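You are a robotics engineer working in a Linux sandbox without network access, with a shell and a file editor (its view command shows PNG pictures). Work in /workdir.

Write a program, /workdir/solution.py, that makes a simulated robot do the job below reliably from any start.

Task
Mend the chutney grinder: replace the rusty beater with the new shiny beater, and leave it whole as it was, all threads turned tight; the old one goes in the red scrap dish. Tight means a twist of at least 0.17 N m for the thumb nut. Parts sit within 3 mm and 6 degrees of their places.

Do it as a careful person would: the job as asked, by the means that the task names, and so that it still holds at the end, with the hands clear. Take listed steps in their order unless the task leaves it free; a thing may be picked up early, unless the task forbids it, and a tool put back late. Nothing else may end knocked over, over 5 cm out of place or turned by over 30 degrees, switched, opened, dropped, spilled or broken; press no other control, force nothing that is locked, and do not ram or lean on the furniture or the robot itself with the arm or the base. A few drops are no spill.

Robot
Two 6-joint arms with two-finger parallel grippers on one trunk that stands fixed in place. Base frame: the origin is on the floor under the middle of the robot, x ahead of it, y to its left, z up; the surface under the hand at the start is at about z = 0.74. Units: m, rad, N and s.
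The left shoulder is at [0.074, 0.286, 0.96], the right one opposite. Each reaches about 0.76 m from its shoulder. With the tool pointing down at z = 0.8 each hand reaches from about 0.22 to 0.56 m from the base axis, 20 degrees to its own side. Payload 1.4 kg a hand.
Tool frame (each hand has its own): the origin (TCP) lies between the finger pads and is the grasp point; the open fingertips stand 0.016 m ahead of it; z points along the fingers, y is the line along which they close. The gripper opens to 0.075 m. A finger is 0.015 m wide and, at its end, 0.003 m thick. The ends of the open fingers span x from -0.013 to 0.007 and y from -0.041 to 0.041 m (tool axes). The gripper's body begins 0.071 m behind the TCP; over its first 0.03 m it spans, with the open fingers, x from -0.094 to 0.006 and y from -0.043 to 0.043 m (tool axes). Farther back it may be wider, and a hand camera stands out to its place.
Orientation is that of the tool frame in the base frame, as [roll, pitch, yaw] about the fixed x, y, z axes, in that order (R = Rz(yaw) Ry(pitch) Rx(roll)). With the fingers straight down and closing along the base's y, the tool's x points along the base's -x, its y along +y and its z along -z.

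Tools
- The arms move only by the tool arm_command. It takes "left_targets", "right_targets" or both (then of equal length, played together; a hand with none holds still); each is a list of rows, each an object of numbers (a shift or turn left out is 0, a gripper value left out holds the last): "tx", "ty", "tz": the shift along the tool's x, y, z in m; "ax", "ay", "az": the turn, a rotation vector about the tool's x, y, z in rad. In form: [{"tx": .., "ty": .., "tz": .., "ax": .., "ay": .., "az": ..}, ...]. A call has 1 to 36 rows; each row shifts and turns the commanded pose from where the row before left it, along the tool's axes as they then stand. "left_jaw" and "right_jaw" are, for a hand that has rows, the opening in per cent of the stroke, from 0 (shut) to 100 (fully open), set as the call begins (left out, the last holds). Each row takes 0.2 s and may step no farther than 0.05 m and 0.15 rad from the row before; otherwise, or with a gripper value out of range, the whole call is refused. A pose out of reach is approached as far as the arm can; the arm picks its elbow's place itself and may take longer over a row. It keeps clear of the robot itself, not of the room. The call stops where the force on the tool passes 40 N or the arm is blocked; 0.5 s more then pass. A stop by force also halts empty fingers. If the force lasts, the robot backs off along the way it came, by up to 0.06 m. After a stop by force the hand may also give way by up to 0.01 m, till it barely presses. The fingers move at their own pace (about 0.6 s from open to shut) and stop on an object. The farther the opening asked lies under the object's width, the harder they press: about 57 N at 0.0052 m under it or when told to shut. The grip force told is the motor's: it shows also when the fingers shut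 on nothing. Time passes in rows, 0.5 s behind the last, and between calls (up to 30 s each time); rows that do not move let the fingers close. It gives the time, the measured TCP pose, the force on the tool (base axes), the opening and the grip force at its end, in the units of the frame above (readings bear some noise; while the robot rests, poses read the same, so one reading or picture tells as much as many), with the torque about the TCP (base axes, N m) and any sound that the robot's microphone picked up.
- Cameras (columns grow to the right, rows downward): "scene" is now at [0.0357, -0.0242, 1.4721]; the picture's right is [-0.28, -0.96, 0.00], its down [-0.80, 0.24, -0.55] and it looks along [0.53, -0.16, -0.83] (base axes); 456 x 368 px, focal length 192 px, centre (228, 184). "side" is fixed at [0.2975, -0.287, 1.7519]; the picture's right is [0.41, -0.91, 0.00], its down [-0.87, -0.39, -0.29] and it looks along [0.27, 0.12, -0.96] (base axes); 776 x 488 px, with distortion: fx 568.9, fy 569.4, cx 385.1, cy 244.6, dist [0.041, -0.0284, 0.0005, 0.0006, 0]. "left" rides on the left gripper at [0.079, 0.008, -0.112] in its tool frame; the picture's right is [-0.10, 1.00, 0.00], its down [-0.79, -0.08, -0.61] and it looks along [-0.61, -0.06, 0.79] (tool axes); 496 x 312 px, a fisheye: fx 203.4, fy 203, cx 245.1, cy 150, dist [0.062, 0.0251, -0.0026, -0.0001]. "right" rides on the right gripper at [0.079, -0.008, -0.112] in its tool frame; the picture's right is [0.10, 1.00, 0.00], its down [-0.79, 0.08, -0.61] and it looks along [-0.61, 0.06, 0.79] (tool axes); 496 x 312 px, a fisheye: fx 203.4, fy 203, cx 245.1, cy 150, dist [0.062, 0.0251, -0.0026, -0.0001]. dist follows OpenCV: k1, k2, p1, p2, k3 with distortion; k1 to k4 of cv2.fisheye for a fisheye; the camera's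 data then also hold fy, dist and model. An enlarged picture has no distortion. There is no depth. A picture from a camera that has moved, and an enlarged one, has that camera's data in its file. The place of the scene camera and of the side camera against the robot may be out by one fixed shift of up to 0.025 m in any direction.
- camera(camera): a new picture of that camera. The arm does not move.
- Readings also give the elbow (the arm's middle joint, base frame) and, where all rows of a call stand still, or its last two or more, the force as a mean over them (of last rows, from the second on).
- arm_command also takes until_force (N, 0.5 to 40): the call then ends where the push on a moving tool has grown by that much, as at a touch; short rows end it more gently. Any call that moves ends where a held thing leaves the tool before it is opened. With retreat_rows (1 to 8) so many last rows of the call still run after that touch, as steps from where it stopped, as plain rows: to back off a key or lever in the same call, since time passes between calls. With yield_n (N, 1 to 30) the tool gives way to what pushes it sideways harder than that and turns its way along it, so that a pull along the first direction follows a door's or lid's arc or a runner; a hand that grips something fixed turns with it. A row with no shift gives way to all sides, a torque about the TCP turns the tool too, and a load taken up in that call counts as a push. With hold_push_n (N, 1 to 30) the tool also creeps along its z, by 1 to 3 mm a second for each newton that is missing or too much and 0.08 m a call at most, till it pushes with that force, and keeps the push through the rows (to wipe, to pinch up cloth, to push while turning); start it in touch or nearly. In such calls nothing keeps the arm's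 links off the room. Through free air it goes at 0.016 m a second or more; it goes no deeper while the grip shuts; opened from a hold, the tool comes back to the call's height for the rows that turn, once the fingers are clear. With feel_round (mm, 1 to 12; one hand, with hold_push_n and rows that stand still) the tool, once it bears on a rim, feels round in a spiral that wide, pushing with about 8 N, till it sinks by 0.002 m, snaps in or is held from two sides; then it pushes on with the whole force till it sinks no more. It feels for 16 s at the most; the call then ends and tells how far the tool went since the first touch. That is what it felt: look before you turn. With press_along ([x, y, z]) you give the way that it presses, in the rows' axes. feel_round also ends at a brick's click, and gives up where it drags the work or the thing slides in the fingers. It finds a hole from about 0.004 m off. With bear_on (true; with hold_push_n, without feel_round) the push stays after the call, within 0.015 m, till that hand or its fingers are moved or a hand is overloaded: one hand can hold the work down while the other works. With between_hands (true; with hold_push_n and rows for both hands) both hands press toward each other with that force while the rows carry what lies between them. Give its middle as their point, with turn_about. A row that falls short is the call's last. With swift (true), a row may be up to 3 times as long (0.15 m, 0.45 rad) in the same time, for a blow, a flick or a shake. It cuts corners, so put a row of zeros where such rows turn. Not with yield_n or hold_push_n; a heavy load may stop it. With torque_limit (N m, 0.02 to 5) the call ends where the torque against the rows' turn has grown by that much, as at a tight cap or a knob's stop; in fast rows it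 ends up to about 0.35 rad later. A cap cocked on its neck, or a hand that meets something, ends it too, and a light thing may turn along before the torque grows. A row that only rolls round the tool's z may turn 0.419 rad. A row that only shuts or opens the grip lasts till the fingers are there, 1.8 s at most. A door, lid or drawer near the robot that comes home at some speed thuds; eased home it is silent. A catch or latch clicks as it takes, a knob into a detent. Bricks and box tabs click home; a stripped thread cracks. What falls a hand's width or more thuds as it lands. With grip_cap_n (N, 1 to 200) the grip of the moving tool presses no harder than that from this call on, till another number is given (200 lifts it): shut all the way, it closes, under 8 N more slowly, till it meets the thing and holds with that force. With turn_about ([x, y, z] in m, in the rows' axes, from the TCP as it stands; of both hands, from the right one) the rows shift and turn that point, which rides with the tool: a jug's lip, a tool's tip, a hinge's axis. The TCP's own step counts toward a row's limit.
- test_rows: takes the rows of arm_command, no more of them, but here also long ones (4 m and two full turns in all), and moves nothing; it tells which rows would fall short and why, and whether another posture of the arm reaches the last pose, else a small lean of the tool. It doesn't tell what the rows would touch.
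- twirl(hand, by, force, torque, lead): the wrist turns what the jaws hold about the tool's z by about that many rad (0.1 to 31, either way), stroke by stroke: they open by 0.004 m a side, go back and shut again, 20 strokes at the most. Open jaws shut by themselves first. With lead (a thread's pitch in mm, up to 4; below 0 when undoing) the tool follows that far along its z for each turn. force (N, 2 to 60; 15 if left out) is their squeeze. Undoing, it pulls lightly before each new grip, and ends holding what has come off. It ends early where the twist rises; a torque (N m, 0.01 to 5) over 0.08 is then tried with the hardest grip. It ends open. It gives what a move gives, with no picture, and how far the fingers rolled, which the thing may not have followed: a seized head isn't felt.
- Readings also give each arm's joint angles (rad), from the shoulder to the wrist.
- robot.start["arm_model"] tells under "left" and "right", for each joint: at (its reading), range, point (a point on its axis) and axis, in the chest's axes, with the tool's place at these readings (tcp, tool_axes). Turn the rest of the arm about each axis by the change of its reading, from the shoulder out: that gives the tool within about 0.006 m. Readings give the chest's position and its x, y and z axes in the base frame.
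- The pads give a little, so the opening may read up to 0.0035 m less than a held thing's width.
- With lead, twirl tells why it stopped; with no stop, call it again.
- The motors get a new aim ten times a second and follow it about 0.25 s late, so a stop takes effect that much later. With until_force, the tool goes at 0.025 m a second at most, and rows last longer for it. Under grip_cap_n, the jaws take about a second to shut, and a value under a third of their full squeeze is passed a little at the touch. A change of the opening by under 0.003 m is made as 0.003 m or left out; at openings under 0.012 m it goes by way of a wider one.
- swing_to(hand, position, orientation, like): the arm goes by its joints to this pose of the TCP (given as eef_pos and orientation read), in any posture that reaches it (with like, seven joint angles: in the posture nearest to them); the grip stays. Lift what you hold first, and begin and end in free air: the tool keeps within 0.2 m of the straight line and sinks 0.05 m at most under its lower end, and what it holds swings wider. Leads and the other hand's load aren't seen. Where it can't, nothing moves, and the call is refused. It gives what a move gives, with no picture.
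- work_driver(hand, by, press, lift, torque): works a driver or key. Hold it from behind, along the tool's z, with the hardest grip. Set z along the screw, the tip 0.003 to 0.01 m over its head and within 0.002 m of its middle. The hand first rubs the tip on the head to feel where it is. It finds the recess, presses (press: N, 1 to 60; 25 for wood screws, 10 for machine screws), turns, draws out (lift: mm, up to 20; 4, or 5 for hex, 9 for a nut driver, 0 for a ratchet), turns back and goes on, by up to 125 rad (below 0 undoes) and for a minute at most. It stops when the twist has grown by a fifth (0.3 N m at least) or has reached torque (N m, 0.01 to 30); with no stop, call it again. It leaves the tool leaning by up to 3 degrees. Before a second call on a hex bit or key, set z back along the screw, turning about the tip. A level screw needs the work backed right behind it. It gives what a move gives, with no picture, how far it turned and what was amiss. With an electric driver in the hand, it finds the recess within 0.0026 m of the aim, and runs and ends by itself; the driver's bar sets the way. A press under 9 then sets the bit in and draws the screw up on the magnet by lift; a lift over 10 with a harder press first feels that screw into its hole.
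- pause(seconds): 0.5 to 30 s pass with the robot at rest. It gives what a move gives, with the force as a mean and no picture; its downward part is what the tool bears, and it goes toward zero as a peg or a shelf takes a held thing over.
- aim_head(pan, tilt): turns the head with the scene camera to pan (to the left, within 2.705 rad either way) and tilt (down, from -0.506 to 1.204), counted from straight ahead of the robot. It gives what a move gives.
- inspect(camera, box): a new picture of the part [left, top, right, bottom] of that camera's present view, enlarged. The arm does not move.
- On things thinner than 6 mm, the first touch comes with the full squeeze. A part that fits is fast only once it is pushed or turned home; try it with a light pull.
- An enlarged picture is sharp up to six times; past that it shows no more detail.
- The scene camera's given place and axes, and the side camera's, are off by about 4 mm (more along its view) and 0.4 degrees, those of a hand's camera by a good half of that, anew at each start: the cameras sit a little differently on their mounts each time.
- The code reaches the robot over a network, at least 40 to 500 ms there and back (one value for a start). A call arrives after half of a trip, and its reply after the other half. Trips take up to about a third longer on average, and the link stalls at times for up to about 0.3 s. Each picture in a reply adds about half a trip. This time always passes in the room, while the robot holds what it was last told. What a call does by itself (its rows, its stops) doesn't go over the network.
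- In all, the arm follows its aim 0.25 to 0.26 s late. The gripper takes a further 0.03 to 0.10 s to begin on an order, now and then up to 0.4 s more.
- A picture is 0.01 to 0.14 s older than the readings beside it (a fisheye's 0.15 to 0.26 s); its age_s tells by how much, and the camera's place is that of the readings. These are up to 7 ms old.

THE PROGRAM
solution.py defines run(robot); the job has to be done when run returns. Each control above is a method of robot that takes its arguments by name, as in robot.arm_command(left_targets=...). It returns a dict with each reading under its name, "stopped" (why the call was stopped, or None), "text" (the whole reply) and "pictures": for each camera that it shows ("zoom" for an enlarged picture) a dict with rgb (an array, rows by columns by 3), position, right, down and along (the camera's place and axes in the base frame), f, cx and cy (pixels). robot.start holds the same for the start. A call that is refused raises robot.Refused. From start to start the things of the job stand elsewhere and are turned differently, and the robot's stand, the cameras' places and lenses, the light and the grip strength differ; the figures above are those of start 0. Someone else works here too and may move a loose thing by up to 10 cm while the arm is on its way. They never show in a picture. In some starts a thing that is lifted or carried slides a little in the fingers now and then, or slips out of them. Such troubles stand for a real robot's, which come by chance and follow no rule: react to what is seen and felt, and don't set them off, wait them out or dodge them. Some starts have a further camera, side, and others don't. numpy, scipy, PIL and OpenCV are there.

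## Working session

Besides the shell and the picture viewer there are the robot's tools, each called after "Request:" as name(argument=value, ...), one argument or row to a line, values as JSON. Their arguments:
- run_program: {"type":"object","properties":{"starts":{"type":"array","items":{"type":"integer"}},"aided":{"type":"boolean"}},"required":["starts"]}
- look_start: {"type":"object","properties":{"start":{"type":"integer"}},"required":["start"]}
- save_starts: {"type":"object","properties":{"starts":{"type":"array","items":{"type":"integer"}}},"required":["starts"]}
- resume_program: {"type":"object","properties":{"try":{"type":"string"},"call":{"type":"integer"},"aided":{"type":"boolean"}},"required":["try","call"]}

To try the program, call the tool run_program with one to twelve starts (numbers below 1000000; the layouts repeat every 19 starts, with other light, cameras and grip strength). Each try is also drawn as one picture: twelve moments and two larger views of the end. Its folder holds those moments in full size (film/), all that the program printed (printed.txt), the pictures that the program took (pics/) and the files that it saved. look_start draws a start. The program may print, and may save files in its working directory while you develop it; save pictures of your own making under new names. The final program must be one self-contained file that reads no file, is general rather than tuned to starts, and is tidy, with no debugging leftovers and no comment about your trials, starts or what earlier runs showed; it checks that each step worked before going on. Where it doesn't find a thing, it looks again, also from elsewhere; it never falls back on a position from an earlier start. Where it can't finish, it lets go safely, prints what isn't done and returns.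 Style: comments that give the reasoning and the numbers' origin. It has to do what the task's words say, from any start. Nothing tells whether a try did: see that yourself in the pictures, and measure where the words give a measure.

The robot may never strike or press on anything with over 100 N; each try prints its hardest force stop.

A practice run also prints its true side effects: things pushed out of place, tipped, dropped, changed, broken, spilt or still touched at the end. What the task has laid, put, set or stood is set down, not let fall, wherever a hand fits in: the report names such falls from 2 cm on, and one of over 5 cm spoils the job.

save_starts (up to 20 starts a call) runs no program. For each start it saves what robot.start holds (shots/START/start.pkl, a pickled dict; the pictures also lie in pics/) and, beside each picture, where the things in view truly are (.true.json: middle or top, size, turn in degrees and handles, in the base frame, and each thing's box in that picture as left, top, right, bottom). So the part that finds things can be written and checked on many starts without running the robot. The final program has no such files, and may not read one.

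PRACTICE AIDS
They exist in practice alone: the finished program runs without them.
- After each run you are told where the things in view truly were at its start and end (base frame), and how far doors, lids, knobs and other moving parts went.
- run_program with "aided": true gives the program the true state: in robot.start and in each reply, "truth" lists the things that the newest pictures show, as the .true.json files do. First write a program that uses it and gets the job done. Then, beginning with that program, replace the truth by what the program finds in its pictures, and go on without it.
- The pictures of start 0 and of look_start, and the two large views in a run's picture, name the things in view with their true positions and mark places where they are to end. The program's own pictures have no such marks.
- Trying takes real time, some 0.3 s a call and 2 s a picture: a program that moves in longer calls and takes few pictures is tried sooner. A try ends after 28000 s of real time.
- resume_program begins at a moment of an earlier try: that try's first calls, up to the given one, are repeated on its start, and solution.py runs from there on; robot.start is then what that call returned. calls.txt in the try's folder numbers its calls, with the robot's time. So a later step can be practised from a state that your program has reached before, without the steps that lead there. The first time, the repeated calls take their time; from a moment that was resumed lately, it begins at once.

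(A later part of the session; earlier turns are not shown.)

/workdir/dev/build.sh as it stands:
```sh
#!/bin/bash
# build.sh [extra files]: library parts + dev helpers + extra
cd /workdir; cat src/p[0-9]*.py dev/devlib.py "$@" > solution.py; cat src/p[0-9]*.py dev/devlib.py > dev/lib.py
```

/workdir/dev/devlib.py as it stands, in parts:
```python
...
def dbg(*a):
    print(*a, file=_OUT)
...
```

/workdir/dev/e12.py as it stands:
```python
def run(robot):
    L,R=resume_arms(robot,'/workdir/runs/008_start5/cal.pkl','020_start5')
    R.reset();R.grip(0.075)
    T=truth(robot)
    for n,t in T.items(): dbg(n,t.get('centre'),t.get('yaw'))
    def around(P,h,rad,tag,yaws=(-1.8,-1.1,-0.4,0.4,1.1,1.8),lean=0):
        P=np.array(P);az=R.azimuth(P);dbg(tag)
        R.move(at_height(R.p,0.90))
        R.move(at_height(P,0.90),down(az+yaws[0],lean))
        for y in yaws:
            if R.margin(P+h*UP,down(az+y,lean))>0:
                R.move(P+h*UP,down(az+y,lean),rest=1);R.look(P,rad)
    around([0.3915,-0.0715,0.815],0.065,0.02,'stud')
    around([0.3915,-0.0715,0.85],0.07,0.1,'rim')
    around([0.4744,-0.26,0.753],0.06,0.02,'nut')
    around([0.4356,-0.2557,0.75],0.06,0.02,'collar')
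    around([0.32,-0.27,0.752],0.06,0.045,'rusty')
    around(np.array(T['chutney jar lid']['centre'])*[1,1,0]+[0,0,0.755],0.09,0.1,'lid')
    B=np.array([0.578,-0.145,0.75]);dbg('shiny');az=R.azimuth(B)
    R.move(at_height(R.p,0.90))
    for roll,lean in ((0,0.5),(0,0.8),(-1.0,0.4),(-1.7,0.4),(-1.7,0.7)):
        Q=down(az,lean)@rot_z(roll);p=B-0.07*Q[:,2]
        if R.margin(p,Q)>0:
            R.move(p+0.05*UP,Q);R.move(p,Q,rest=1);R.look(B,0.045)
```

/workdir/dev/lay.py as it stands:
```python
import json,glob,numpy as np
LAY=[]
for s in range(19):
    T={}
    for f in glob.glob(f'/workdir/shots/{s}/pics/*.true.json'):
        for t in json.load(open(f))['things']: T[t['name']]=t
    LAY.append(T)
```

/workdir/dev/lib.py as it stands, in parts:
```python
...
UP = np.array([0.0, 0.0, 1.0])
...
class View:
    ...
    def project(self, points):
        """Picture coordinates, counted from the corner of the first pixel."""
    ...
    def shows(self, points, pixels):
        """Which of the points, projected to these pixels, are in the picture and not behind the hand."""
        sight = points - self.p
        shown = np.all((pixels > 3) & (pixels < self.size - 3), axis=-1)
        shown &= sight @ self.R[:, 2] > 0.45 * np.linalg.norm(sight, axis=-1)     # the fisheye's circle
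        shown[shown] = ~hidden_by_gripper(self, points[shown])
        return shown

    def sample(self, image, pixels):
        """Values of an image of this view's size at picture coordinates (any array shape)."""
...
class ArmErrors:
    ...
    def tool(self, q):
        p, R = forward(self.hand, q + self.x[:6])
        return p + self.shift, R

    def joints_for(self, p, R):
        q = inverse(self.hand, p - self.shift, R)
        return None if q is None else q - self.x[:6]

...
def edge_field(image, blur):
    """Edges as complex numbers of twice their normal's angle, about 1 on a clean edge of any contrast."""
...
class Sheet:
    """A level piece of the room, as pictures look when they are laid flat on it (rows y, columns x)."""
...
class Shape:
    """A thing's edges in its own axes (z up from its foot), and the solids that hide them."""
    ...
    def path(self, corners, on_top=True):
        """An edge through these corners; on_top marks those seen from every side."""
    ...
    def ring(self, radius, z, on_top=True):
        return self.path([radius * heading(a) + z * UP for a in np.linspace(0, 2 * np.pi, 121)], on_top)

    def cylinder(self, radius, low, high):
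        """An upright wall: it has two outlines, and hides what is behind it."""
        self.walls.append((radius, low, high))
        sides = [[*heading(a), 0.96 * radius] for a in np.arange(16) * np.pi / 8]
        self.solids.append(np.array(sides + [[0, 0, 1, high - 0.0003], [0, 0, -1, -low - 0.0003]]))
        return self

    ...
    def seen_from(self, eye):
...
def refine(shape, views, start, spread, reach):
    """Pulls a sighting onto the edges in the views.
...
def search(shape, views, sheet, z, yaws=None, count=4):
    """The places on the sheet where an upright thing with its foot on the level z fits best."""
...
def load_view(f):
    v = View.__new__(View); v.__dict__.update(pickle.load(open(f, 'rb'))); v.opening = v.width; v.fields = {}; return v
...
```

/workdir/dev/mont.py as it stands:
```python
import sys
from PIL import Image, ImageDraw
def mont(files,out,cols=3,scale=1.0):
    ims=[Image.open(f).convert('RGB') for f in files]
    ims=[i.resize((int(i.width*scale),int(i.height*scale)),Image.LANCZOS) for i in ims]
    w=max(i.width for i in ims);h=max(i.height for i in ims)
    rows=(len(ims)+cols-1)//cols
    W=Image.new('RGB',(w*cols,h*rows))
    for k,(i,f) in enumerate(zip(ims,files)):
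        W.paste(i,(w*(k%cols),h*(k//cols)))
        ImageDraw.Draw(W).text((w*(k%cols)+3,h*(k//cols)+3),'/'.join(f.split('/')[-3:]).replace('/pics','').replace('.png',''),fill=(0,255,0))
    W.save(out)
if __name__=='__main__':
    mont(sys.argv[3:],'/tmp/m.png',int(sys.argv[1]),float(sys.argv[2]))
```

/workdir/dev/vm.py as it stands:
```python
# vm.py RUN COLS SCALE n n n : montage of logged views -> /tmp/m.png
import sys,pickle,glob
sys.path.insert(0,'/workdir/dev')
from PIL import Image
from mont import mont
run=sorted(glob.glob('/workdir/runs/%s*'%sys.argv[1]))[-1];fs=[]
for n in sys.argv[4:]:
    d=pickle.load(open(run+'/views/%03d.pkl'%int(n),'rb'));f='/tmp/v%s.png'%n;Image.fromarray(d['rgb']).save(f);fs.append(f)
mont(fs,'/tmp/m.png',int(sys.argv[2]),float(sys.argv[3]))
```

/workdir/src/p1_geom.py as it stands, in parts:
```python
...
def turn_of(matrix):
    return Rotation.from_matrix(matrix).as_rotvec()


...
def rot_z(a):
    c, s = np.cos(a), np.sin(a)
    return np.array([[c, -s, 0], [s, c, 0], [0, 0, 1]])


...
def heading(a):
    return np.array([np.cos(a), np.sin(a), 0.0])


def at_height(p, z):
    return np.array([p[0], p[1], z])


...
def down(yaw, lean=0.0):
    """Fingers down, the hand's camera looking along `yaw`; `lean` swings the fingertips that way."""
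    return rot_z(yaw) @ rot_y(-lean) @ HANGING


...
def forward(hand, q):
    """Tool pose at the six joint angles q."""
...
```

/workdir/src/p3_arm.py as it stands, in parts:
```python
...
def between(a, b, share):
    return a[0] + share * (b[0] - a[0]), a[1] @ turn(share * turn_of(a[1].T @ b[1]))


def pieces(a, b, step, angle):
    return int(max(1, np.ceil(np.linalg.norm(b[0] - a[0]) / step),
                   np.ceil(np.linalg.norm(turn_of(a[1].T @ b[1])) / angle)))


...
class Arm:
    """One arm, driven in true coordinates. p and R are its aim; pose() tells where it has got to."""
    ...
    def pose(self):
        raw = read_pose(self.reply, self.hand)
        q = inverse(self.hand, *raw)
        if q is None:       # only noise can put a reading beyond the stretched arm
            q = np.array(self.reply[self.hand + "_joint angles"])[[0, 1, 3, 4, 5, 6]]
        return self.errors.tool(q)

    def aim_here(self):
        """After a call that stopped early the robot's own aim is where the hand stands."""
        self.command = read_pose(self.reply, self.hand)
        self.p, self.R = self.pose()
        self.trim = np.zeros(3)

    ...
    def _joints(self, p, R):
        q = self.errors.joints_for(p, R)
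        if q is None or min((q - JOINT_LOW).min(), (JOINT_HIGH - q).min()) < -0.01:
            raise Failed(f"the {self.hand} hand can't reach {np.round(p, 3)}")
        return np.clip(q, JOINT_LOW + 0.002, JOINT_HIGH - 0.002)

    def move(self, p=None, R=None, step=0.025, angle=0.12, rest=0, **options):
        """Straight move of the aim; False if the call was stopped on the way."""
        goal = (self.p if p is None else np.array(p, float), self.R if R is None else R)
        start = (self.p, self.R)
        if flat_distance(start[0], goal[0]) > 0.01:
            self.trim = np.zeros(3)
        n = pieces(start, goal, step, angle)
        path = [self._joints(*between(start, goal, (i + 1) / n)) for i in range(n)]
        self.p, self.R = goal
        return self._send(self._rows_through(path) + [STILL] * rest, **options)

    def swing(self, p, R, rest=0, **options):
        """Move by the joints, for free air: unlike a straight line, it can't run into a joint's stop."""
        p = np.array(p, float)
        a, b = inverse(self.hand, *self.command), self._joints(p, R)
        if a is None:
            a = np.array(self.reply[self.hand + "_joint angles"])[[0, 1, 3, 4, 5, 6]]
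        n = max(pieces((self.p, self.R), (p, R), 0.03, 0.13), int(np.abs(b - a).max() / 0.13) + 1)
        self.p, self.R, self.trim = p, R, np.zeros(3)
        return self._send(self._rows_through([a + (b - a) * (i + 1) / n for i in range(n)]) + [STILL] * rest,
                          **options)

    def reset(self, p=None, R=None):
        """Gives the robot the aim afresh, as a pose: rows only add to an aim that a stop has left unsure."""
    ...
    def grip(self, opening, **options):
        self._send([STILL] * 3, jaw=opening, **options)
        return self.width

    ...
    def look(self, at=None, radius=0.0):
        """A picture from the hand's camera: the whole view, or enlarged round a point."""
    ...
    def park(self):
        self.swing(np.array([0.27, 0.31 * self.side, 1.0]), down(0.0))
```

```bash
cd /workdir
cat > dev/top.py <<'E'
import sys; sys.path.insert(0,'/workdir/dev')
from lay import LAY
import numpy as np, cv2
from PIL import Image
S=520
def px(p): return (int((0.45-p[1])*S*0.6),int((0.98-p[0])*S*0.6))
ims=[]
for s,T in enumerate(LAY):
    im=np.full((250,345,3),255,np.uint8)
    for n,t in T.items():
        c=t.get('centre') or t.get('top'); 
        if 'size' not in t or n in('sealing collar','thumb nut','rusty beater','chutney jar lid','scrap dish'): continue
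        y=np.radians(t.get('yaw',0)); a,b=t['size'][0]/2,t['size'][1]/2
        P=[(c[0]+u*a*np.cos(y)-v*b*np.sin(y),c[1]+u*a*np.sin(y)+v*b*np.cos(y)) for u,v in((1,1),(1,-1),(-1,-1),(-1,1))]
        col={'chutney jar':(0,0,0),'shiny beater':(0,0,255),'red scrap dish':(255,0,0),'brass tray':(200,150,0),'leaflet':(0,160,0)}.get(n,(150,150,150))
        if n=='chutney jar':
            ax=np.array(c[:2])-0.023*np.array([np.cos(y),np.sin(y)]);cv2.circle(im,px(ax),int(0.07*S*0.6),col);cv2.line(im,px(ax),px(ax+0.116*np.array([np.cos(y),np.sin(y)])),col,3)
        else: cv2.polylines(im,[np.array([px(p) for p in P])],True,col)
    cv2.circle(im,px((0.42,-0.09)),3,(255,0,255),-1)
    cv2.line(im,px((0.2,-0.3)),px((0.22,-0.3)),(0,0,0),2);cv2.line(im,px((0.2,0.3)),px((0.22,0.3)),(0,0,0),2)
    cv2.putText(im,str(s),(3,14),0,0.5,(0,0,0));cv2.rectangle(im,(0,0),(344,249),(200,200,200));ims.append(im)
ims.append(np.full_like(im,255))
Image.fromarray(np.vstack([np.hstack(ims[i:i+5]) for i in range(0,20,5)])).save('/tmp/m.png')
for s,T in enumerate(LAY): print(s,[ (n,T[n].get('centre'),T[n].get('yaw'),T[n].get('size')) for n in ('leaflet',) if n in T], [n for n in T if n not in LAY[0]])
E
python3 dev/top.py
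```

```text
0 [] []
1 [] []
2 [] []
3 [] ['red gift box right front ear', 'red gift box right inner wall', 'red gift box right wall top', 'red gift box right outer wall', 'red gift box front wall']
4 [] ['red gift box right inner wall', 'red gift box right wall top', 'red gift box right front ear', 'red gift box right outer wall', 'red gift box right back ear']
5 [] ['red scrap dish']
6 [] ['red gift box right inner wall', 'red gift box right wall top', 'red gift box right front ear', 'red gift box right outer wall', 'red gift box right back ear']
7 [] ['red gift box right inner wall', 'red gift box right wall top', 'red gift box right front ear', 'red gift box right outer wall']
8 [] ['red scrap dish']
9 [] ['red gift box right inner wall', 'red gift box right front ear', 'red gift box right wall top', 'red gift box right outer wall', 'red gift box right back ear']
10 [] ['napkin']
11 [('leaflet', [0.714, 0.01, 0.889], -89.0, [0.42, 0.105, 0.298])] ['leaflet']
12 [('leaflet', [0.692, 0.018, 0.889], -92.0, [0.42, 0.105, 0.298])] ['leaflet', 'napkin']
13 [] []
14 [] []
15 [] []
16 [] ['red gift box right inner wall', 'red gift box right wall top', 'red gift box right front ear', 'red gift box right outer wall', 'red gift box right back ear']
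17 [] ['red scrap dish']
18 [] ['red gift box right front ear', 'red gift box right inner wall', 'red gift box right wall top', 'red gift box right outer wall', 'red gift box front wall']
```

View /tmp/m.png

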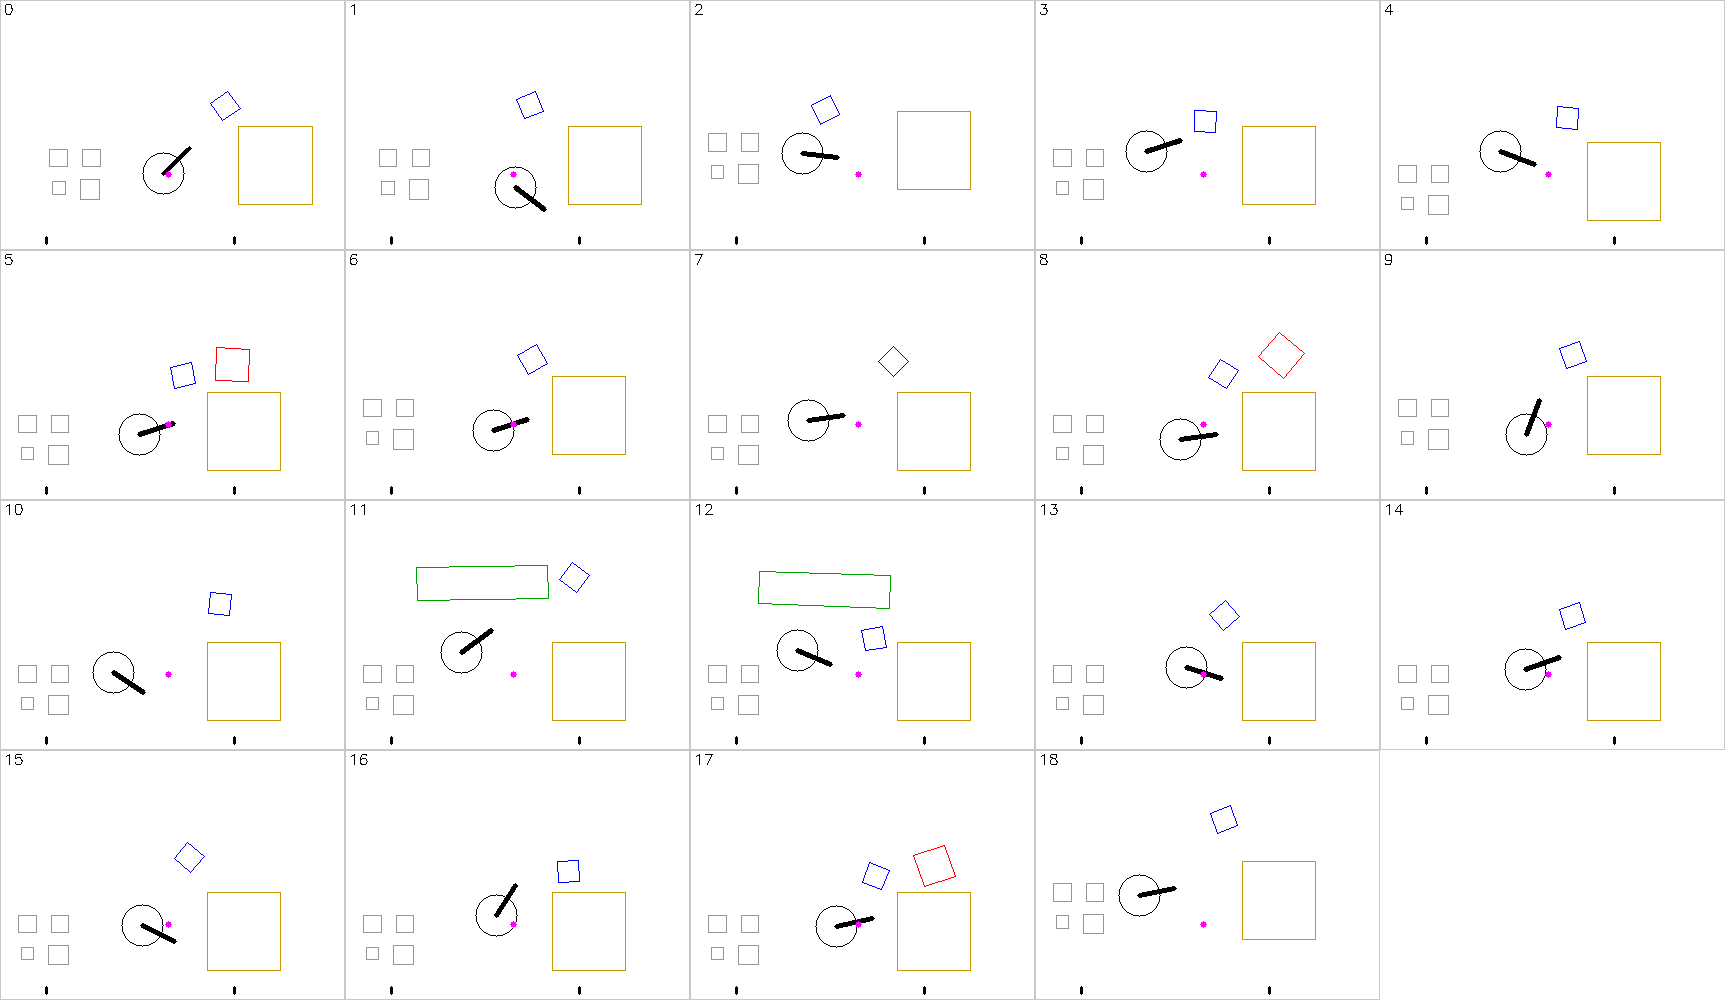

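```bash
cd /workdir && python3 - <<'E'
s=open('src/p3_arm.py').read()
a=s.index('        n = pieces(start, goal, step, angle)\n'); b=s.index('        self.p, self.R = goal\n')
s=s[:a]+'''        # The last joint's roll is taken out and spread evenly, so the wrist never turns through its stop.
        rolls = np.array([self.joint_angles()[5], self._joints(*goal)[5]]) * self.side
        bare = [(p, R @ rot_z(roll)) for (p, R), roll in zip((start, goal), rolls)]
        n = max(pieces(start, goal, step, angle), int(abs(rolls[1] - rolls[0]) / 0.14))
        path = []
        for share in np.arange(1, n + 1) / n:
            p, R = between(*bare, share)
            path.append(self._joints(p, R @ rot_z(-np.interp(share, (0, 1), rolls))))
'''+s[b:]
s=s.replace('''    def aim_here(self):''','''    def joint_angles(self):
        """As read; the third of the seven is not a joint of this arm."""
        return np.array(self.reply[self.hand + "_joint angles"])[[0, 1, 3, 4, 5, 6]]

    def aim_here(self):''')
s=s.replace('''            q = np.array(self.reply[self.hand + "_joint angles"])[[0, 1, 3, 4, 5, 6]]
        return self.errors.tool(q)''','''            q = self.joint_angles()
        return self.errors.tool(q)''')
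s=s.replace('''            a = np.array(self.reply[self.hand + "_joint angles"])[[0, 1, 3, 4, 5, 6]]''','''            a = self.joint_angles()''')
open('src/p3_arm.py','w').write(s)
s=open('dev/e12.py').read()
s=s.replace("yaws=(-1.8,-1.1,-0.4,0.4,1.1,1.8)","yaws=(-1.8,-1.1,-0.4,0.4,1.1,1.8)").replace("0.065,0.02,'stud')","0.065,0.02,'stud',(-1.8,-1.2,-0.6,0,0.5))").replace("0.07,0.1,'rim')","0.07,0.1,'rim',(-1.8,-1.2,-0.6,0,0.5))").replace("R.grip(0.075)","R.grip(0.05)")
s=s.replace("    B=np.array","""    R.move(at_height(R.p,0.90));R.park()
    for jar,yaw in (((0.41,-0.09),2.3),((0.41,-0.09),2.1),((0.39,-0.065),2.35),((0.45,-0.09),2.35)):
        for lean in (1.05,1.2,1.3):
            for z in (0.82,0.88):
                p=at_height(np.array([*jar,0])+0.11*heading(yaw),z);Q=down(yaw+np.pi,lean);q=L.errors.joints_for(p,Q);g=forward('left',q)
                p0,R0=L.command;v=np.r_[R0.T@(g[0]-p0),turn_of(R0.T@g[1])]
                r=robot.test_rows(left_targets=[dict(zip(("tx","ty","tz","ax","ay","az"),map(float,v)))]);dbg(jar,yaw,lean,z,q.round(2),r['text'][:300].replace('\\n',' '))
    B=np.array""")
open('dev/e12.py','w').write(s)
E
dev/build.sh dev/e12.py; tail -12 runs/020_start5/calls.txt; tail -12 runs/020_start5/out.txt | cut -c1-150
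```

```text
268 350.6 s camera
269 350.7 s inspect
270 352.1 s arm_command
271 355.0 s arm_command
272 355.1 s inspect
273 356.3 s arm_command
274 356.3 s inspect
275 358.0 s arm_command
276 360.0 s arm_command
277 360.0 s inspect
278 362.1 s arm_command
279 362.1 s inspect
   T beater [0.324, -0.258, 0.753] y145 t0; | hand
  view 9 
  . r t352.1 n4  [ 0.3191 -0.2684  0.878 ] e [-0.9  1.6 -7. ] [-0.   0.5 -0.3] F [-0.1 -0.5 -1.1] T [ 0.05 -0.02 -0.01] w 0.0346 g 0.0 
  . r t355.0 n11  [ 0.5459 -0.145   0.832 ] e [-2.1  0.  -8. ] [ 0.1  0.7 -0.2] F [-7.3 -2.2  1. ] T [ 0.04  0.01 -0.02] w 0.0346 g 0.0 
  view 10 
  . r t356.3 n3  [ 0.527 -0.147  0.778] e [-1. -2. -7.] [-0.3  0.6  0. ] F [2.4 0.1 0.9] T [0.05 0.1  0.02] w 0.0346 g 0.1 
  view 11 
  . r t358.0 n5  [ 0.5477 -0.1467  0.8852] e [-0.3 -1.7 -4.8] [-0.3 -0.1 -0.3] F [-6.6 -1.6 -1.3] T [-0.02 -0.06 -0.01] w 0.0346 g 0.1 
  . r t360.0 n7  [ 0.392  -0.0716  0.8843] e [ 0.5 -0.1 -5.7] [-0.3 -0.  -0.3] F [5.  3.2 0.1] T [-0.03 -0.03 -0.04] w 0.0346 g 0.0 
  view 12 
  . r t362.1 n7  [ 0.3904 -0.0737  0.8836] e [-1.1 -2.2 -6.4] [-0.3  0.6 -0.2] F [ 4.3  4.  -0.6] T [-0.04 -0.02 -0.05] w 0.0346 g 0.1 
  view 13 
```

```bash
cd /workdir && head -3 runs/033_start5/out.txt | cut -c1-330; grep "chutney jar middle" -o runs/020_start5/*.txt | head -2
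```

```text
  . r t363.0 n1 {'swing': 1} [ 0.3915 -0.0717  0.8901] e [ 0.  -0.2  0.1] [-0.  -0.1  0.2] F [-5.1 -3.8 -1.2] T [ 0.02 -0.03  0.05] w 0.0346 g 0.2 
  . r t364.3 n3 {'jaw': 100.0} [ 0.3917 -0.0716  0.8902] e [ 0.2 -0.1  0.2] [ 0.  -0.2  0.2] F [-1.4 -1.1 -0.3] T [-0.02 -0.01  0.02] w 0.0745 g 0.0 
chutney jar [0.368, -0.07, 0.804] 130.0
```

Request:
resume_program(
  try="020_start5",
  call=277,
  aided=true,
)

```text
start 5: the program ran to its end; ended at 505 s after 128 calls; force stops 1, the hardest at 52 N; side effects: chutney jar is still touched; picture: runs/034_start5/film.png
truly, at the start (base frame, m): chutney jar middle [0.395, -0.019, 0.795], turned -72.0 degrees; shiny beater middle [0.578, -0.137, 0.749], turned -78.0 degrees; sealing collar middle [0.388, 0.003, 0.813], turned -72.0 degrees; thumb nut middle [0.388, 0.003, 0.827], turned -72.0 degrees; chutney jar lid middle [0.393, -0.013, 0.864], turned -72.0 degrees; rusty beater middle [0.388, 0.003, 0.799], turned -72.0 degrees; scrap dish top [0.612, -0.295, 0.744], turned -92.0 degrees; brass tray middle [0.398, -0.333, 0.748], turned -90.0 degrees; filter lid middle [0.323, 0.262, 0.753], turned -90.0 degrees; filter pot middle [0.423, 0.257, 0.775], turned -90.0 degrees; pressing disc middle [0.328, 0.362, 0.769], turned -90.0 degrees; pierced cup middle [0.423, 0.362, 0.773], turned -90.0 degrees; red scrap dish middle [0.612, -0.295, 0.751], turned -92.0 degrees
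truly, at the end (base frame, m): chutney jar middle [0.383, -0.059, 0.806], turned 138.0 degrees; shiny beater middle [0.578, -0.137, 0.749], turned -78.0 degrees; thumb nut middle [0.475, -0.249, 0.753], turned 79.0 degrees; chutney jar lid middle [0.393, -0.351, 0.764], turned 101.0 degrees; rusty beater middle [0.324, -0.257, 0.753], turned 146.0 degrees; scrap dish top [0.612, -0.295, 0.744], turned -92.0 degrees; red scrap dish middle [0.612, -0.295, 0.751], turned -92.0 degrees; leaflet middle [0.757, 0.009, 0.889], turned -80.0 degrees; filter lid middle [0.323, 0.262, 0.753], turned -90.0 degrees; filter pot middle [0.423, 0.257, 0.775], turned -90.0 degrees; brass tray middle [0.398, -0.333, 0.748], turned -90.0 degrees; pressing disc middle [0.328, 0.362, 0.769], turned -90.0 degrees; pierced cup middle [0.423, 0.362, 0.773], turned -90.0 degrees; napkin middle [0.632, 0.313, 0.758], its own corners [[0.551, 0.354, 0.741], [0.606, 0.26, 0.741], [0.758, 0.276, 0.741], [0.608, 0.364, 0.747]], 20% lying open
truly, parts that move: red gift box right inner wall turns from 90 (shut) to 0 (open) degrees: 0 at the start, 0 to 0 on the way, 0 at the end; red gift box right wall top turns from 90 (shut) to 0 (open) degrees: 0 at the start, 0 to 0 on the way, 0 at the end; red gift box right front ear turns from 90 (shut) to 0 (open) degrees: -0 at the start, -0 to -0 on the way, -0 at the end
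```

```bash
cd /workdir && grep -n "jar \[" runs/034_start5/out.txt | head -3 | cut -c1-200; grep -n "'chutney jar'\|^chutney jar " runs/034_start5/out.txt | head -3; sed -n '/rusty/,$p' runs/020_start5/out.txt | head -0;  awk 'NR>=78' runs/020_start5/out.txt | cut -c1-150 | head -42; grep "^(0" runs/034_start5/out.txt | cut -c1-330
```

```text
3:chutney jar [0.368, -0.07, 0.804] 130.0
3:chutney jar [0.368, -0.07, 0.804] 130.0
7:chutney jar lid [0.393, -0.351, 0.764] 101.0
  . r t358.0 n5  [ 0.5477 -0.1467  0.8852] e [-0.3 -1.7 -4.8] [-0.3 -0.1 -0.3] F [-6.6 -1.6 -1.3] T [-0.02 -0.06 -0.01] w 0.0346 g 0.1 
  . r t360.0 n7  [ 0.392  -0.0716  0.8843] e [ 0.5 -0.1 -5.7] [-0.3 -0.  -0.3] F [5.  3.2 0.1] T [-0.03 -0.03 -0.04] w 0.0346 g 0.0 
  view 12 
  . r t362.1 n7  [ 0.3904 -0.0737  0.8836] e [-1.1 -2.2 -6.4] [-0.3  0.6 -0.2] F [ 4.3  4.  -0.6] T [-0.04 -0.02 -0.05] w 0.0346 g 0.1 
  view 13 
(0.41, -0.09) 2.3 1.05 0.82 [ 0.84  0.38  2.57 -0.88  1.59  0.05] every row is in reach
(0.41, -0.09) 2.3 1.05 0.88 [ 0.84  0.12  2.52 -0.57  1.59  0.05] every row is in reach
(0.41, -0.09) 2.3 1.2 0.82 [ 0.84  0.49  2.66 -1.23  1.59  0.05] every row is in reach
(0.41, -0.09) 2.3 1.2 0.88 [ 0.84  0.18  2.64 -0.9   1.59  0.05] every row is in reach
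(0.41, -0.09) 2.3 1.3 0.82 [ 0.84  0.6   2.7  -1.48  1.59  0.05] every row is in reach
(0.41, -0.09) 2.3 1.3 0.88 [ 0.84  0.26  2.71 -1.14  1.59  0.05] every row is in reach
(0.41, -0.09) 2.1 1.05 0.82 [ 0.69  0.39  2.53 -0.82  1.28 -0.13] every row is in reach
(0.41, -0.09) 2.1 1.05 0.88 [ 0.69  0.15  2.48 -0.53  1.28 -0.13] every row is in reach
(0.41, -0.09) 2.1 1.2 0.82 [ 0.67  0.49  2.62 -1.17  1.24 -0.09] every row is in reach
(0.41, -0.09) 2.1 1.2 0.88 [ 0.67  0.2   2.6  -0.85  1.24 -0.09] every row is in reach
(0.41, -0.09) 2.1 1.3 0.82 [ 0.65  0.6   2.65 -1.42  1.22 -0.06] every row is in reach
(0.41, -0.09) 2.1 1.3 0.88 [ 0.65  0.27  2.66 -1.1   1.22 -0.06] every row is in reach
(0.39, -0.065) 2.35 1.05 0.82 [ 0.88  0.31  2.7  -0.94  1.67  0.1 ] every row is in reach
(0.39, -0.065) 2.35 1.05 0.88 [ 0.88  0.01  2.64 -0.58  1.67  0.1 ] every row is in reach
(0.39, -0.065) 2.35 1.2 0.82 [ 0.89  0.46  2.79 -1.33  1.68  0.09] every row is in reach
(0.39, -0.065) 2.35 1.2 0.88 [ 0.89  0.08  2.77 -0.93  1.68  0.09] every row is in reach
(0.39, -0.065) 2.35 1.3 0.82 [ 0.89  0.6   2.82 -1.6   1.68  0.08] every row is in reach
(0.39, -0.065) 2.35 1.3 0.88 [ 0.89  0.18  2.83 -1.19  1.68  0.08] every row is in reach
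(0.45, -0.09) 2.35 1.05 0.82 [ 0.79  0.43  2.45 -0.82  1.58  0.05] every row is in reach
(0.45, -0.09) 2.35 1.05 0.88 [ 0.79  0.21  2.41 -0.55  1.58  0.05] every row is in reach
(0.45, -0.09) 2.35 1.2 0.82 [ 0.78  0.53  2.55 -1.16  1.58  0.05] every row is in reach
(0.45, -0.09) 2.35 1.2 0.88 [ 0.78  0.26  2.53 -0.87  1.58  0.05] every row is in reach
(0.45, -0.09) 2.35 1.3 0.82 [ 0.78  0.62  2.58 -1.39  1.58  0.05] every row is in reach
(0.45, -0.09) 2.35 1.3 0.88 [ 0.78  0.32  2.59 -1.09  1.58  0.05] every row is in reach
```

```bash
cd /workdir && awk 'NR>=44 && NR<78' runs/020_start5/out.txt | cut -c1-150; head -2 runs/034_start5/out.txt | cut -c1-200; python3 dev/vm.py 034 6 0.55 1 2 3 4 5 6 7 8 9 10 11 12 
```

```text
  . r t329.6 n2  [ 0.391  -0.0722  0.8396] e [-0.5 -0.7 -0.4] [-0.   0.1 -0.2] F [-3.5 -1.9 -2. ] T [ 0.   -0.02  0.01] w 0.0284 g 0.0 
  . r t331.0 n4  [ 0.3916 -0.0719  0.8171] e [ 0.1 -0.4  5.1] [ 0.1 -0.2 -0.2] F [2.6 2.8 9. ] T [-0.23 -0.56  0.03] w 0.0281 g 0.0 
  . r t332.0 n2  [ 0.3908 -0.0722  0.8159] e [-0.7 -0.7  3.9] [-0.4  0.  -0.1] F [-3.9 -0.5 14.2] T [-0.31 -0.92  0.04] w 0.0281 g 0.0 
  . r t333.0 n2  [ 0.3902 -0.0721  0.8145] e [-1.3 -0.6  2.5] [-0.4 -0.3 -0.1] F [-1.3  2.4 18.2] T [-0.56 -1.22  0.08] w 0.0281 g 0.1 
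  . r t334.0 n2  [ 0.39   -0.0723  0.8142] e [-1.5 -0.8  2.2] [-0.5  0.1 -0.2] F [-6.1  1.3 20.9] T [-0.58 -1.42  0.02] w 0.0281 g 0.0 
  . r t334.9 n2  [ 0.3898 -0.0725  0.8141] e [-1.7 -1.   2.1] [-0.6  0.6 -0.1] F [-3.9  3.4 24.8] T [-0.69 -1.63  0.02] w 0.0281 g 0.1 
  . r t336.3 n3 {'jaw': 0.0} [ 0.3898 -0.0715  0.8129] e [-1.7  0.   0.9] [ 0.2  0.7 -0.1] F [-1.2  1.4 22.8] T [-0.28 -0.84 -0.02] w 0.0169 g 58.0 
  view 6 
  . r t337.2 n1  [ 0.39   -0.0714  0.8133] e [-1.5  0.1 -1.7] [ 0.3  0.7 -0.1] F [-3.7 -1.2 18.4] T [-0.22 -0.76 -0.01] w 0.0169 g 57.5 
   T beater [0.394, -0.062, 0.799] y137 t3; jar [0.377, -0.046, 0.795] y136 t0; | hand
  . r t338.1 n1  [ 0.3901 -0.0715  0.8138] e [-1.4  0.  -4.2] [ 0.3  0.7 -0.1] F [-6.1 -2.1 14. ] T [-0.17 -0.83 -0.04] w 0.0166 g 57.8 
   T beater [0.394, -0.062, 0.799] y137 t3; jar [0.377, -0.046, 0.795] y136 t0; | hand
  . r t339.0 n1  [ 0.3904 -0.0715  0.8143] e [-1.1  0.  -6.7] [ 0.3  0.7 -0.1] F [-5.2 -0.5 10.3] T [-0.22 -0.69 -0.01] w 0.0166 g 57.5 
   T beater [0.394, -0.062, 0.799] y137 t2; jar [0.377, -0.046, 0.795] y136 t0; | hand
  . r t339.9 n1  [ 0.3905 -0.0715  0.8147] e [-1.   0.  -9.3] [ 0.3  0.6 -0. ] F [1.5 2.9 7.7] T [-0.21 -0.47 -0.06] w 0.0166 g 58.0 
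   T beater [0.394, -0.062, 0.799] y137 t2; jar [0.377, -0.046, 0.795] y136 t0; | hand
  . r t341.3 n4  [ 0.3919 -0.0717  0.845 ] e [  0.4  -0.2 -15. ] [0.4 0.8 0.2] F [-1.   0.4 -2.7] T [-0.05  0.   -0.02] w 0.0166 g 58.1 
  view 7 
  . r t342.4 n2  [ 0.3944 -0.0718  0.8738] e [  2.9  -0.3 -16.2] [ 0.7  0.3 -0.1] F [ 0.1  0.5 -2.3] T [ 0.05  0.   -0.04] w 0.0166 g 57.8 
  view 8 
   T beater [0.398, -0.062, 0.857] y137 t3; | hand
  . r t345.0 n9  [ 0.3255 -0.2643  0.8695] e [  5.5   5.7 -15.5] [ 1.8 -0.4 -0.3] F [ 3.9  0.7 -2.2] T [ 0.09 -0.02 -0.05] w 0.0166 g 57.9 
  . r t346.6 n5  [ 0.3211 -0.2665  0.7691] e [ 1.1  3.5 -8.9] [1.2 0.6 0. ] F [ 2.1  0.3 25. ] T [ 0.   -0.46  0.09] w 0.0166 g 58.0 
  . r t347.9 n3  [ 0.3186 -0.2661  0.7694] e [-1.4  3.9  5.4] [1.3 1.6 0.1] F [ 1.4 -0.5 15. ] T [-0.09 -0.25  0.05] w 0.0166 g 58.2 ['stopped in row 
   T beater [0.325, -0.256, 0.753] y147 t1; | hand
  . r t349.5 n3 {'jaw': 45.33} [ 0.3169 -0.2654  0.768 ] e [-1.8  0.7 -1.4] [0.  0.3 0.1] F [ 0.4  0.3 11.6] T [-0.07 -0.17  0.03] w 0.0342 g 0.1 
  . r t350.5 n2  [ 0.3185 -0.2683  0.7954] e [-1.5  1.7 -5.6] [-0.   0.4 -0.3] F [ 1.3  0.3 -1.5] T [ 0.03  0.   -0.03] w 0.0346 g 0.2 
   T beater [0.324, -0.258, 0.753] y145 t0; | hand
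  view 9 
  . r t352.1 n4  [ 0.3191 -0.2684  0.878 ] e [-0.9  1.6 -7. ] [-0.   0.5 -0.3] F [-0.1 -0.5 -1.1] T [ 0.05 -0.02 -0.01] w 0.0346 g 0.0 
  . r t355.0 n11  [ 0.5459 -0.145   0.832 ] e [-2.1  0.  -8. ] [ 0.1  0.7 -0.2] F [-7.3 -2.2  1. ] T [ 0.04  0.01 -0.02] w 0.0346 g 0.0 
  view 10 
  . r t356.3 n3  [ 0.527 -0.147  0.778] e [-1. -2. -7.] [-0.3  0.6  0. ] F [2.4 0.1 0.9] T [0.05 0.1  0.02] w 0.0346 g 0.1 
  view 11 
  . r t360.8 n1 {'swing': 1} [ 0.5468 -0.1442  0.8877] e [-1.2  0.8 -2.3] [-0.2  0.5  0.3] F [ 3.6  1.4 -0.3] T [0.   0.02 0.02] w 0.0346 g 0.2 
  . r t362.2 n3 {'jaw': 66.67} [ 0.5467 -0.1459  0.8882] e [-1.3 -0.9 -1.8] [-0.1  0.2  0.2] F [5.4 1.9 0.2] T [-0.05  0.01  0.02] w 0.0504 g 0.1 
```

View /tmp/m.png

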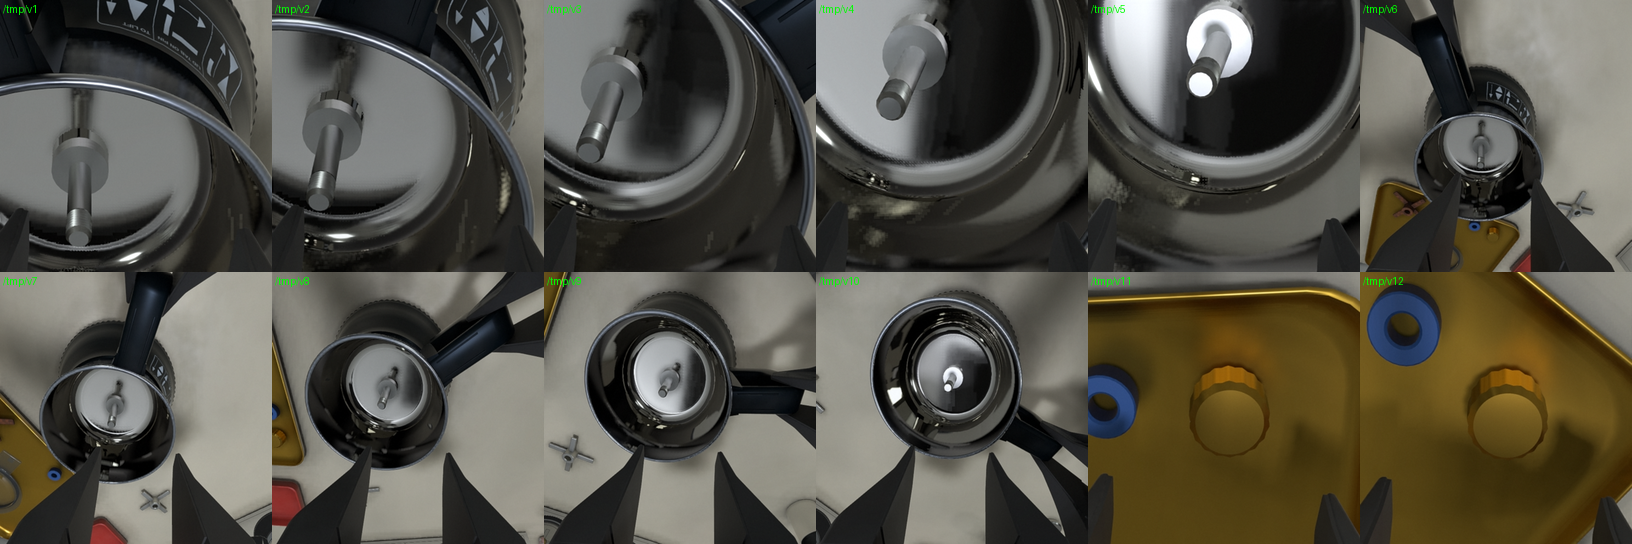

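```bash
cd /workdir && grep -n "^stud\|^rim\|^nut\|^collar\|^rusty$\|^lid\|^shiny$\|view" runs/034_start5/out.txt | awk -F: '{printf "%s ", $2}' | sed 's/  view//g'; cat > dev/ov.py <<'E'
import sys; sys.path.insert(0,'/workdir/dev')
from lib import *
from PIL import Image
from mont import mont
def V(run,*ns):
    import glob
    d=sorted(glob.glob('/workdir/runs/%s*'%run))[-1]
    return [load_view(d+'/views/%03d.pkl'%n) for n in ns]
_K=[0]
def overlay(shape,v,s,gain=1.3,crop=None,up=1):
    im=np.clip(v.rgb.astype(float)*gain,0,255).astype(np.uint8)
    P=np.zeros((0,3))
    if shape is not None:
        P,_=shape.seen_from((v.p-s.p)@s.R);P=s.p+P@s.R.T
    px=v.project(P);ok=v.shows(P,px)
    if crop:
        c=v.project(s.p+s.R[:,2]*crop[1]);h=int(crop[0]*v.f[0]/np.linalg.norm(s.p-v.p));o=np.rint(c-h).astype(int);up=496/(2*h)
        im=cv2.warpAffine(im,np.array([[up,0,-o[0]*up+up/2-.5],[0,up,-o[1]*up+up/2-.5]]),(496,496),flags=cv2.INTER_CUBIC);px=(px-o)*up
    for u in px[ok]: cv2.circle(im,tuple(np.rint((u-0.5)*8).astype(int)),9,(0,255,0),-1,cv2.LINE_AA,3)
    _K[0]+=1;f='/tmp/ov%d.png'%_K[0];Image.fromarray(im).save(f);return f
def rzmap(views,s,rs,zs,blur=1.2,half=None):
    out=np.zeros((len(zs),len(rs)));a=np.linspace(0,2*np.pi,90,endpoint=False);cnt=0
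    for v in views:
        F=edge_field(v.rgb,blur);F=np.stack([F.real,F.imag],-1).astype(np.float32)
        U=np.stack([np.cos(a),np.sin(a),0*a],1);T=np.stack([-np.sin(a),np.cos(a),0*a],1)
        P=s.p+(rs[None,:,None,None]*U+zs[:,None,None,None]*UP)@s.R.T
        px=v.project(P);t=v.project(P+1e-5*T@s.R.T)-px;t=t@[1,1j];t/=abs(t)
        ok=v.shows(P,px)
        e=v.sample(F,px)@[1,1j];out+=(ok*np.maximum((-e*np.conj(t)**2).real,0)).sum(-1);cnt=cnt+ok.sum(-1)
    return out/np.maximum(cnt,30)
def show_rz(M,rs,zs,name,thr=0.3):
    pk=np.argwhere((M==ndimage.maximum_filter(M,5))&(M>thr));pk=sorted(pk,key=lambda k:-M[tuple(k)])[:10]
    print(name,' '.join('(r%.1f z%.1f %.2f)'%(rs[j]*1e3,zs[i]*1e3,M[i,j]) for i,j in pk))
    f='/tmp/rz_%s.png'%name;Image.fromarray(np.clip(M*300,0,255).astype(np.uint8)[::-1]).resize((len(rs)*400//len(zs),400),Image.NEAREST).save(f);return f
FREE=np.array([.003,.003,.003,.02,.02,.1])
E
cat > /tmp/a.py <<'E'
import sys; sys.path.insert(0,'/workdir/dev')
from ov import *
fs=[];gs=[]
def go(name,shape,views,near,z,rad,rs,zs,spread=FREE,step=0.0005,crop=None):
    near=np.array(near);t=time.time()
    c=search(shape,views,Sheet(near-rad,near+rad,step),z,count=3);t1=time.time()
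    r=[refine(shape,views,s,spread,3*step) for s in c]
    s=max(r,key=lambda s:s.fit);print(name,[(x.p,round(float(x.fit),2)) for x in c[:2]],'->',s.p,np.degrees([s.yaw,s.tilt]),[round(x.fit,2) for x in r],'%.1f %.1f'%(t1-t,time.time()-t1))
    gs.append(show_rz(rzmap(views,s,rs,zs),rs,zs,name));fs.extend(overlay(shape,v,s,crop=crop) for v in views[1:4:2]);return s
A=lambda a,b,d=0.2:np.arange(a,b,d)*1e-3
nut=Shape(0.001).ring(0.010,0.018).ring(0.0117,0.016).cylinder(0.0118,0,0.016).ring(0.0117,0,False)
go('nut',nut,V('034',*range(11,17)),[0.4744,-0.26],0.744,0.025,A(2,15),A(-3,22),crop=(0.02,0.009))
col=Shape(0.001).ring(0.0095,0.010).ring(0.0047,0.010).cylinder(0.010,0,0.0095).ring(0.01,0,False)
go('collar',col,V('034',*range(17,23)),[0.4356,-0.2557],0.744,0.025,A(2,15),A(-3,14),crop=(0.018,0.005))
stud=Shape(0.001).ring(0.0028,0.039).ring(0.004,0.0378).cylinder(0.004,0,0.0378).ring(0.011,0).cylinder(0.011,-0.003,0)
go('stud',stud,V('034',*range(1,6)),[0.385,-0.09],0.797,0.03,A(1,15),A(-15,45),spread=np.array([.005,.005,.01,.2,.2,.1]),crop=(0.026,0.02))
lid=Shape(0.004).ring(0.062,0.007).ring(0.055,0.003).ring(0.051,0.003)
go('lid',lid,V('034',*range(29,35)),[0.396,-0.375],0.744,0.09,A(35,70,.4),A(-4,30,.4),step=0.001,crop=(0.1,0.01))
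mont(fs,'/tmp/m.png',4,0.8);mont(gs,'/tmp/m1.png',4,1)
E
dev/build.sh; python3 /tmp/a.py
```

```text
stud  1   2   3   4   5  rim  6   7   8   9   10  nut  11   12   13   14   15   16  collar  17   18   19   20   21   22  rusty  23   24   25   26   27   28  lid  29   30   31   32   33   34  shiny  35   36   37   38   39  nut [(array([ 0.4769, -0.2565,  0.744 ]), 0.47), (array([ 0.4499, -0.2665,  0.744 ]), 0.09)] -> [ 0.4761 -0.2572  0.746 ] [-1.7073  1.8043] [0.49, 0.11, 0.14] 0.1 0.2
nut (r10.0 z17.8 0.55) (r11.8 z16.0 0.48) (r9.8 z20.2 0.36) (r11.2 z14.2 0.36) (r12.0 z4.8 0.30)
collar [(array([ 0.4386, -0.2547,  0.744 ]), 0.59), (array([ 0.4336, -0.2542,  0.744 ]), 0.19)] -> [ 0.438  -0.255   0.7459] [-0.6007  0.5632] [0.58, 0.17, 0.16] 0.1 0.2
collar (r10.0 z9.0 0.73) (r4.4 z8.6 0.72) (r5.0 z10.2 0.57) (r10.0 z-0.2 0.46) (r11.8 z5.0 0.34) (r2.6 z4.2 0.33) (r7.4 z2.4 0.31) (r8.0 z3.8 0.31) (r2.2 z13.4 0.30)
stud [(array([ 0.382, -0.095,  0.797]), 0.21), (array([ 0.3865, -0.098 ,  0.797 ]), 0.11)] -> [ 0.3823 -0.0957  0.7945] [0.466  3.0319] [0.38, 0.29, 0.13] 0.2 0.2
stud (r10.0 z4.4 0.46) (r11.0 z-0.0 0.33) (r3.8 z3.8 0.32) (r3.8 z44.8 0.30)
lid [(array([ 0.399, -0.378,  0.744]), 0.51), (array([ 0.393, -0.381,  0.744]), 0.36)] -> [ 0.3987 -0.3767  0.7486] [0.0099 1.5292] [0.78, 0.41, 0.46] 0.3 0.3
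lid (r54.6 z3.2 0.79) (r62.2 z6.8 0.78) (r51.0 z-4.0 0.70) (r49.8 z-1.6 0.70) (r50.2 z4.8 0.69) (r51.0 z9.6 0.65) (r54.2 z-1.6 0.53) (r53.8 z20.8 0.45) (r56.2 z17.2 0.43) (r42.2 z20.4 0.37)
```

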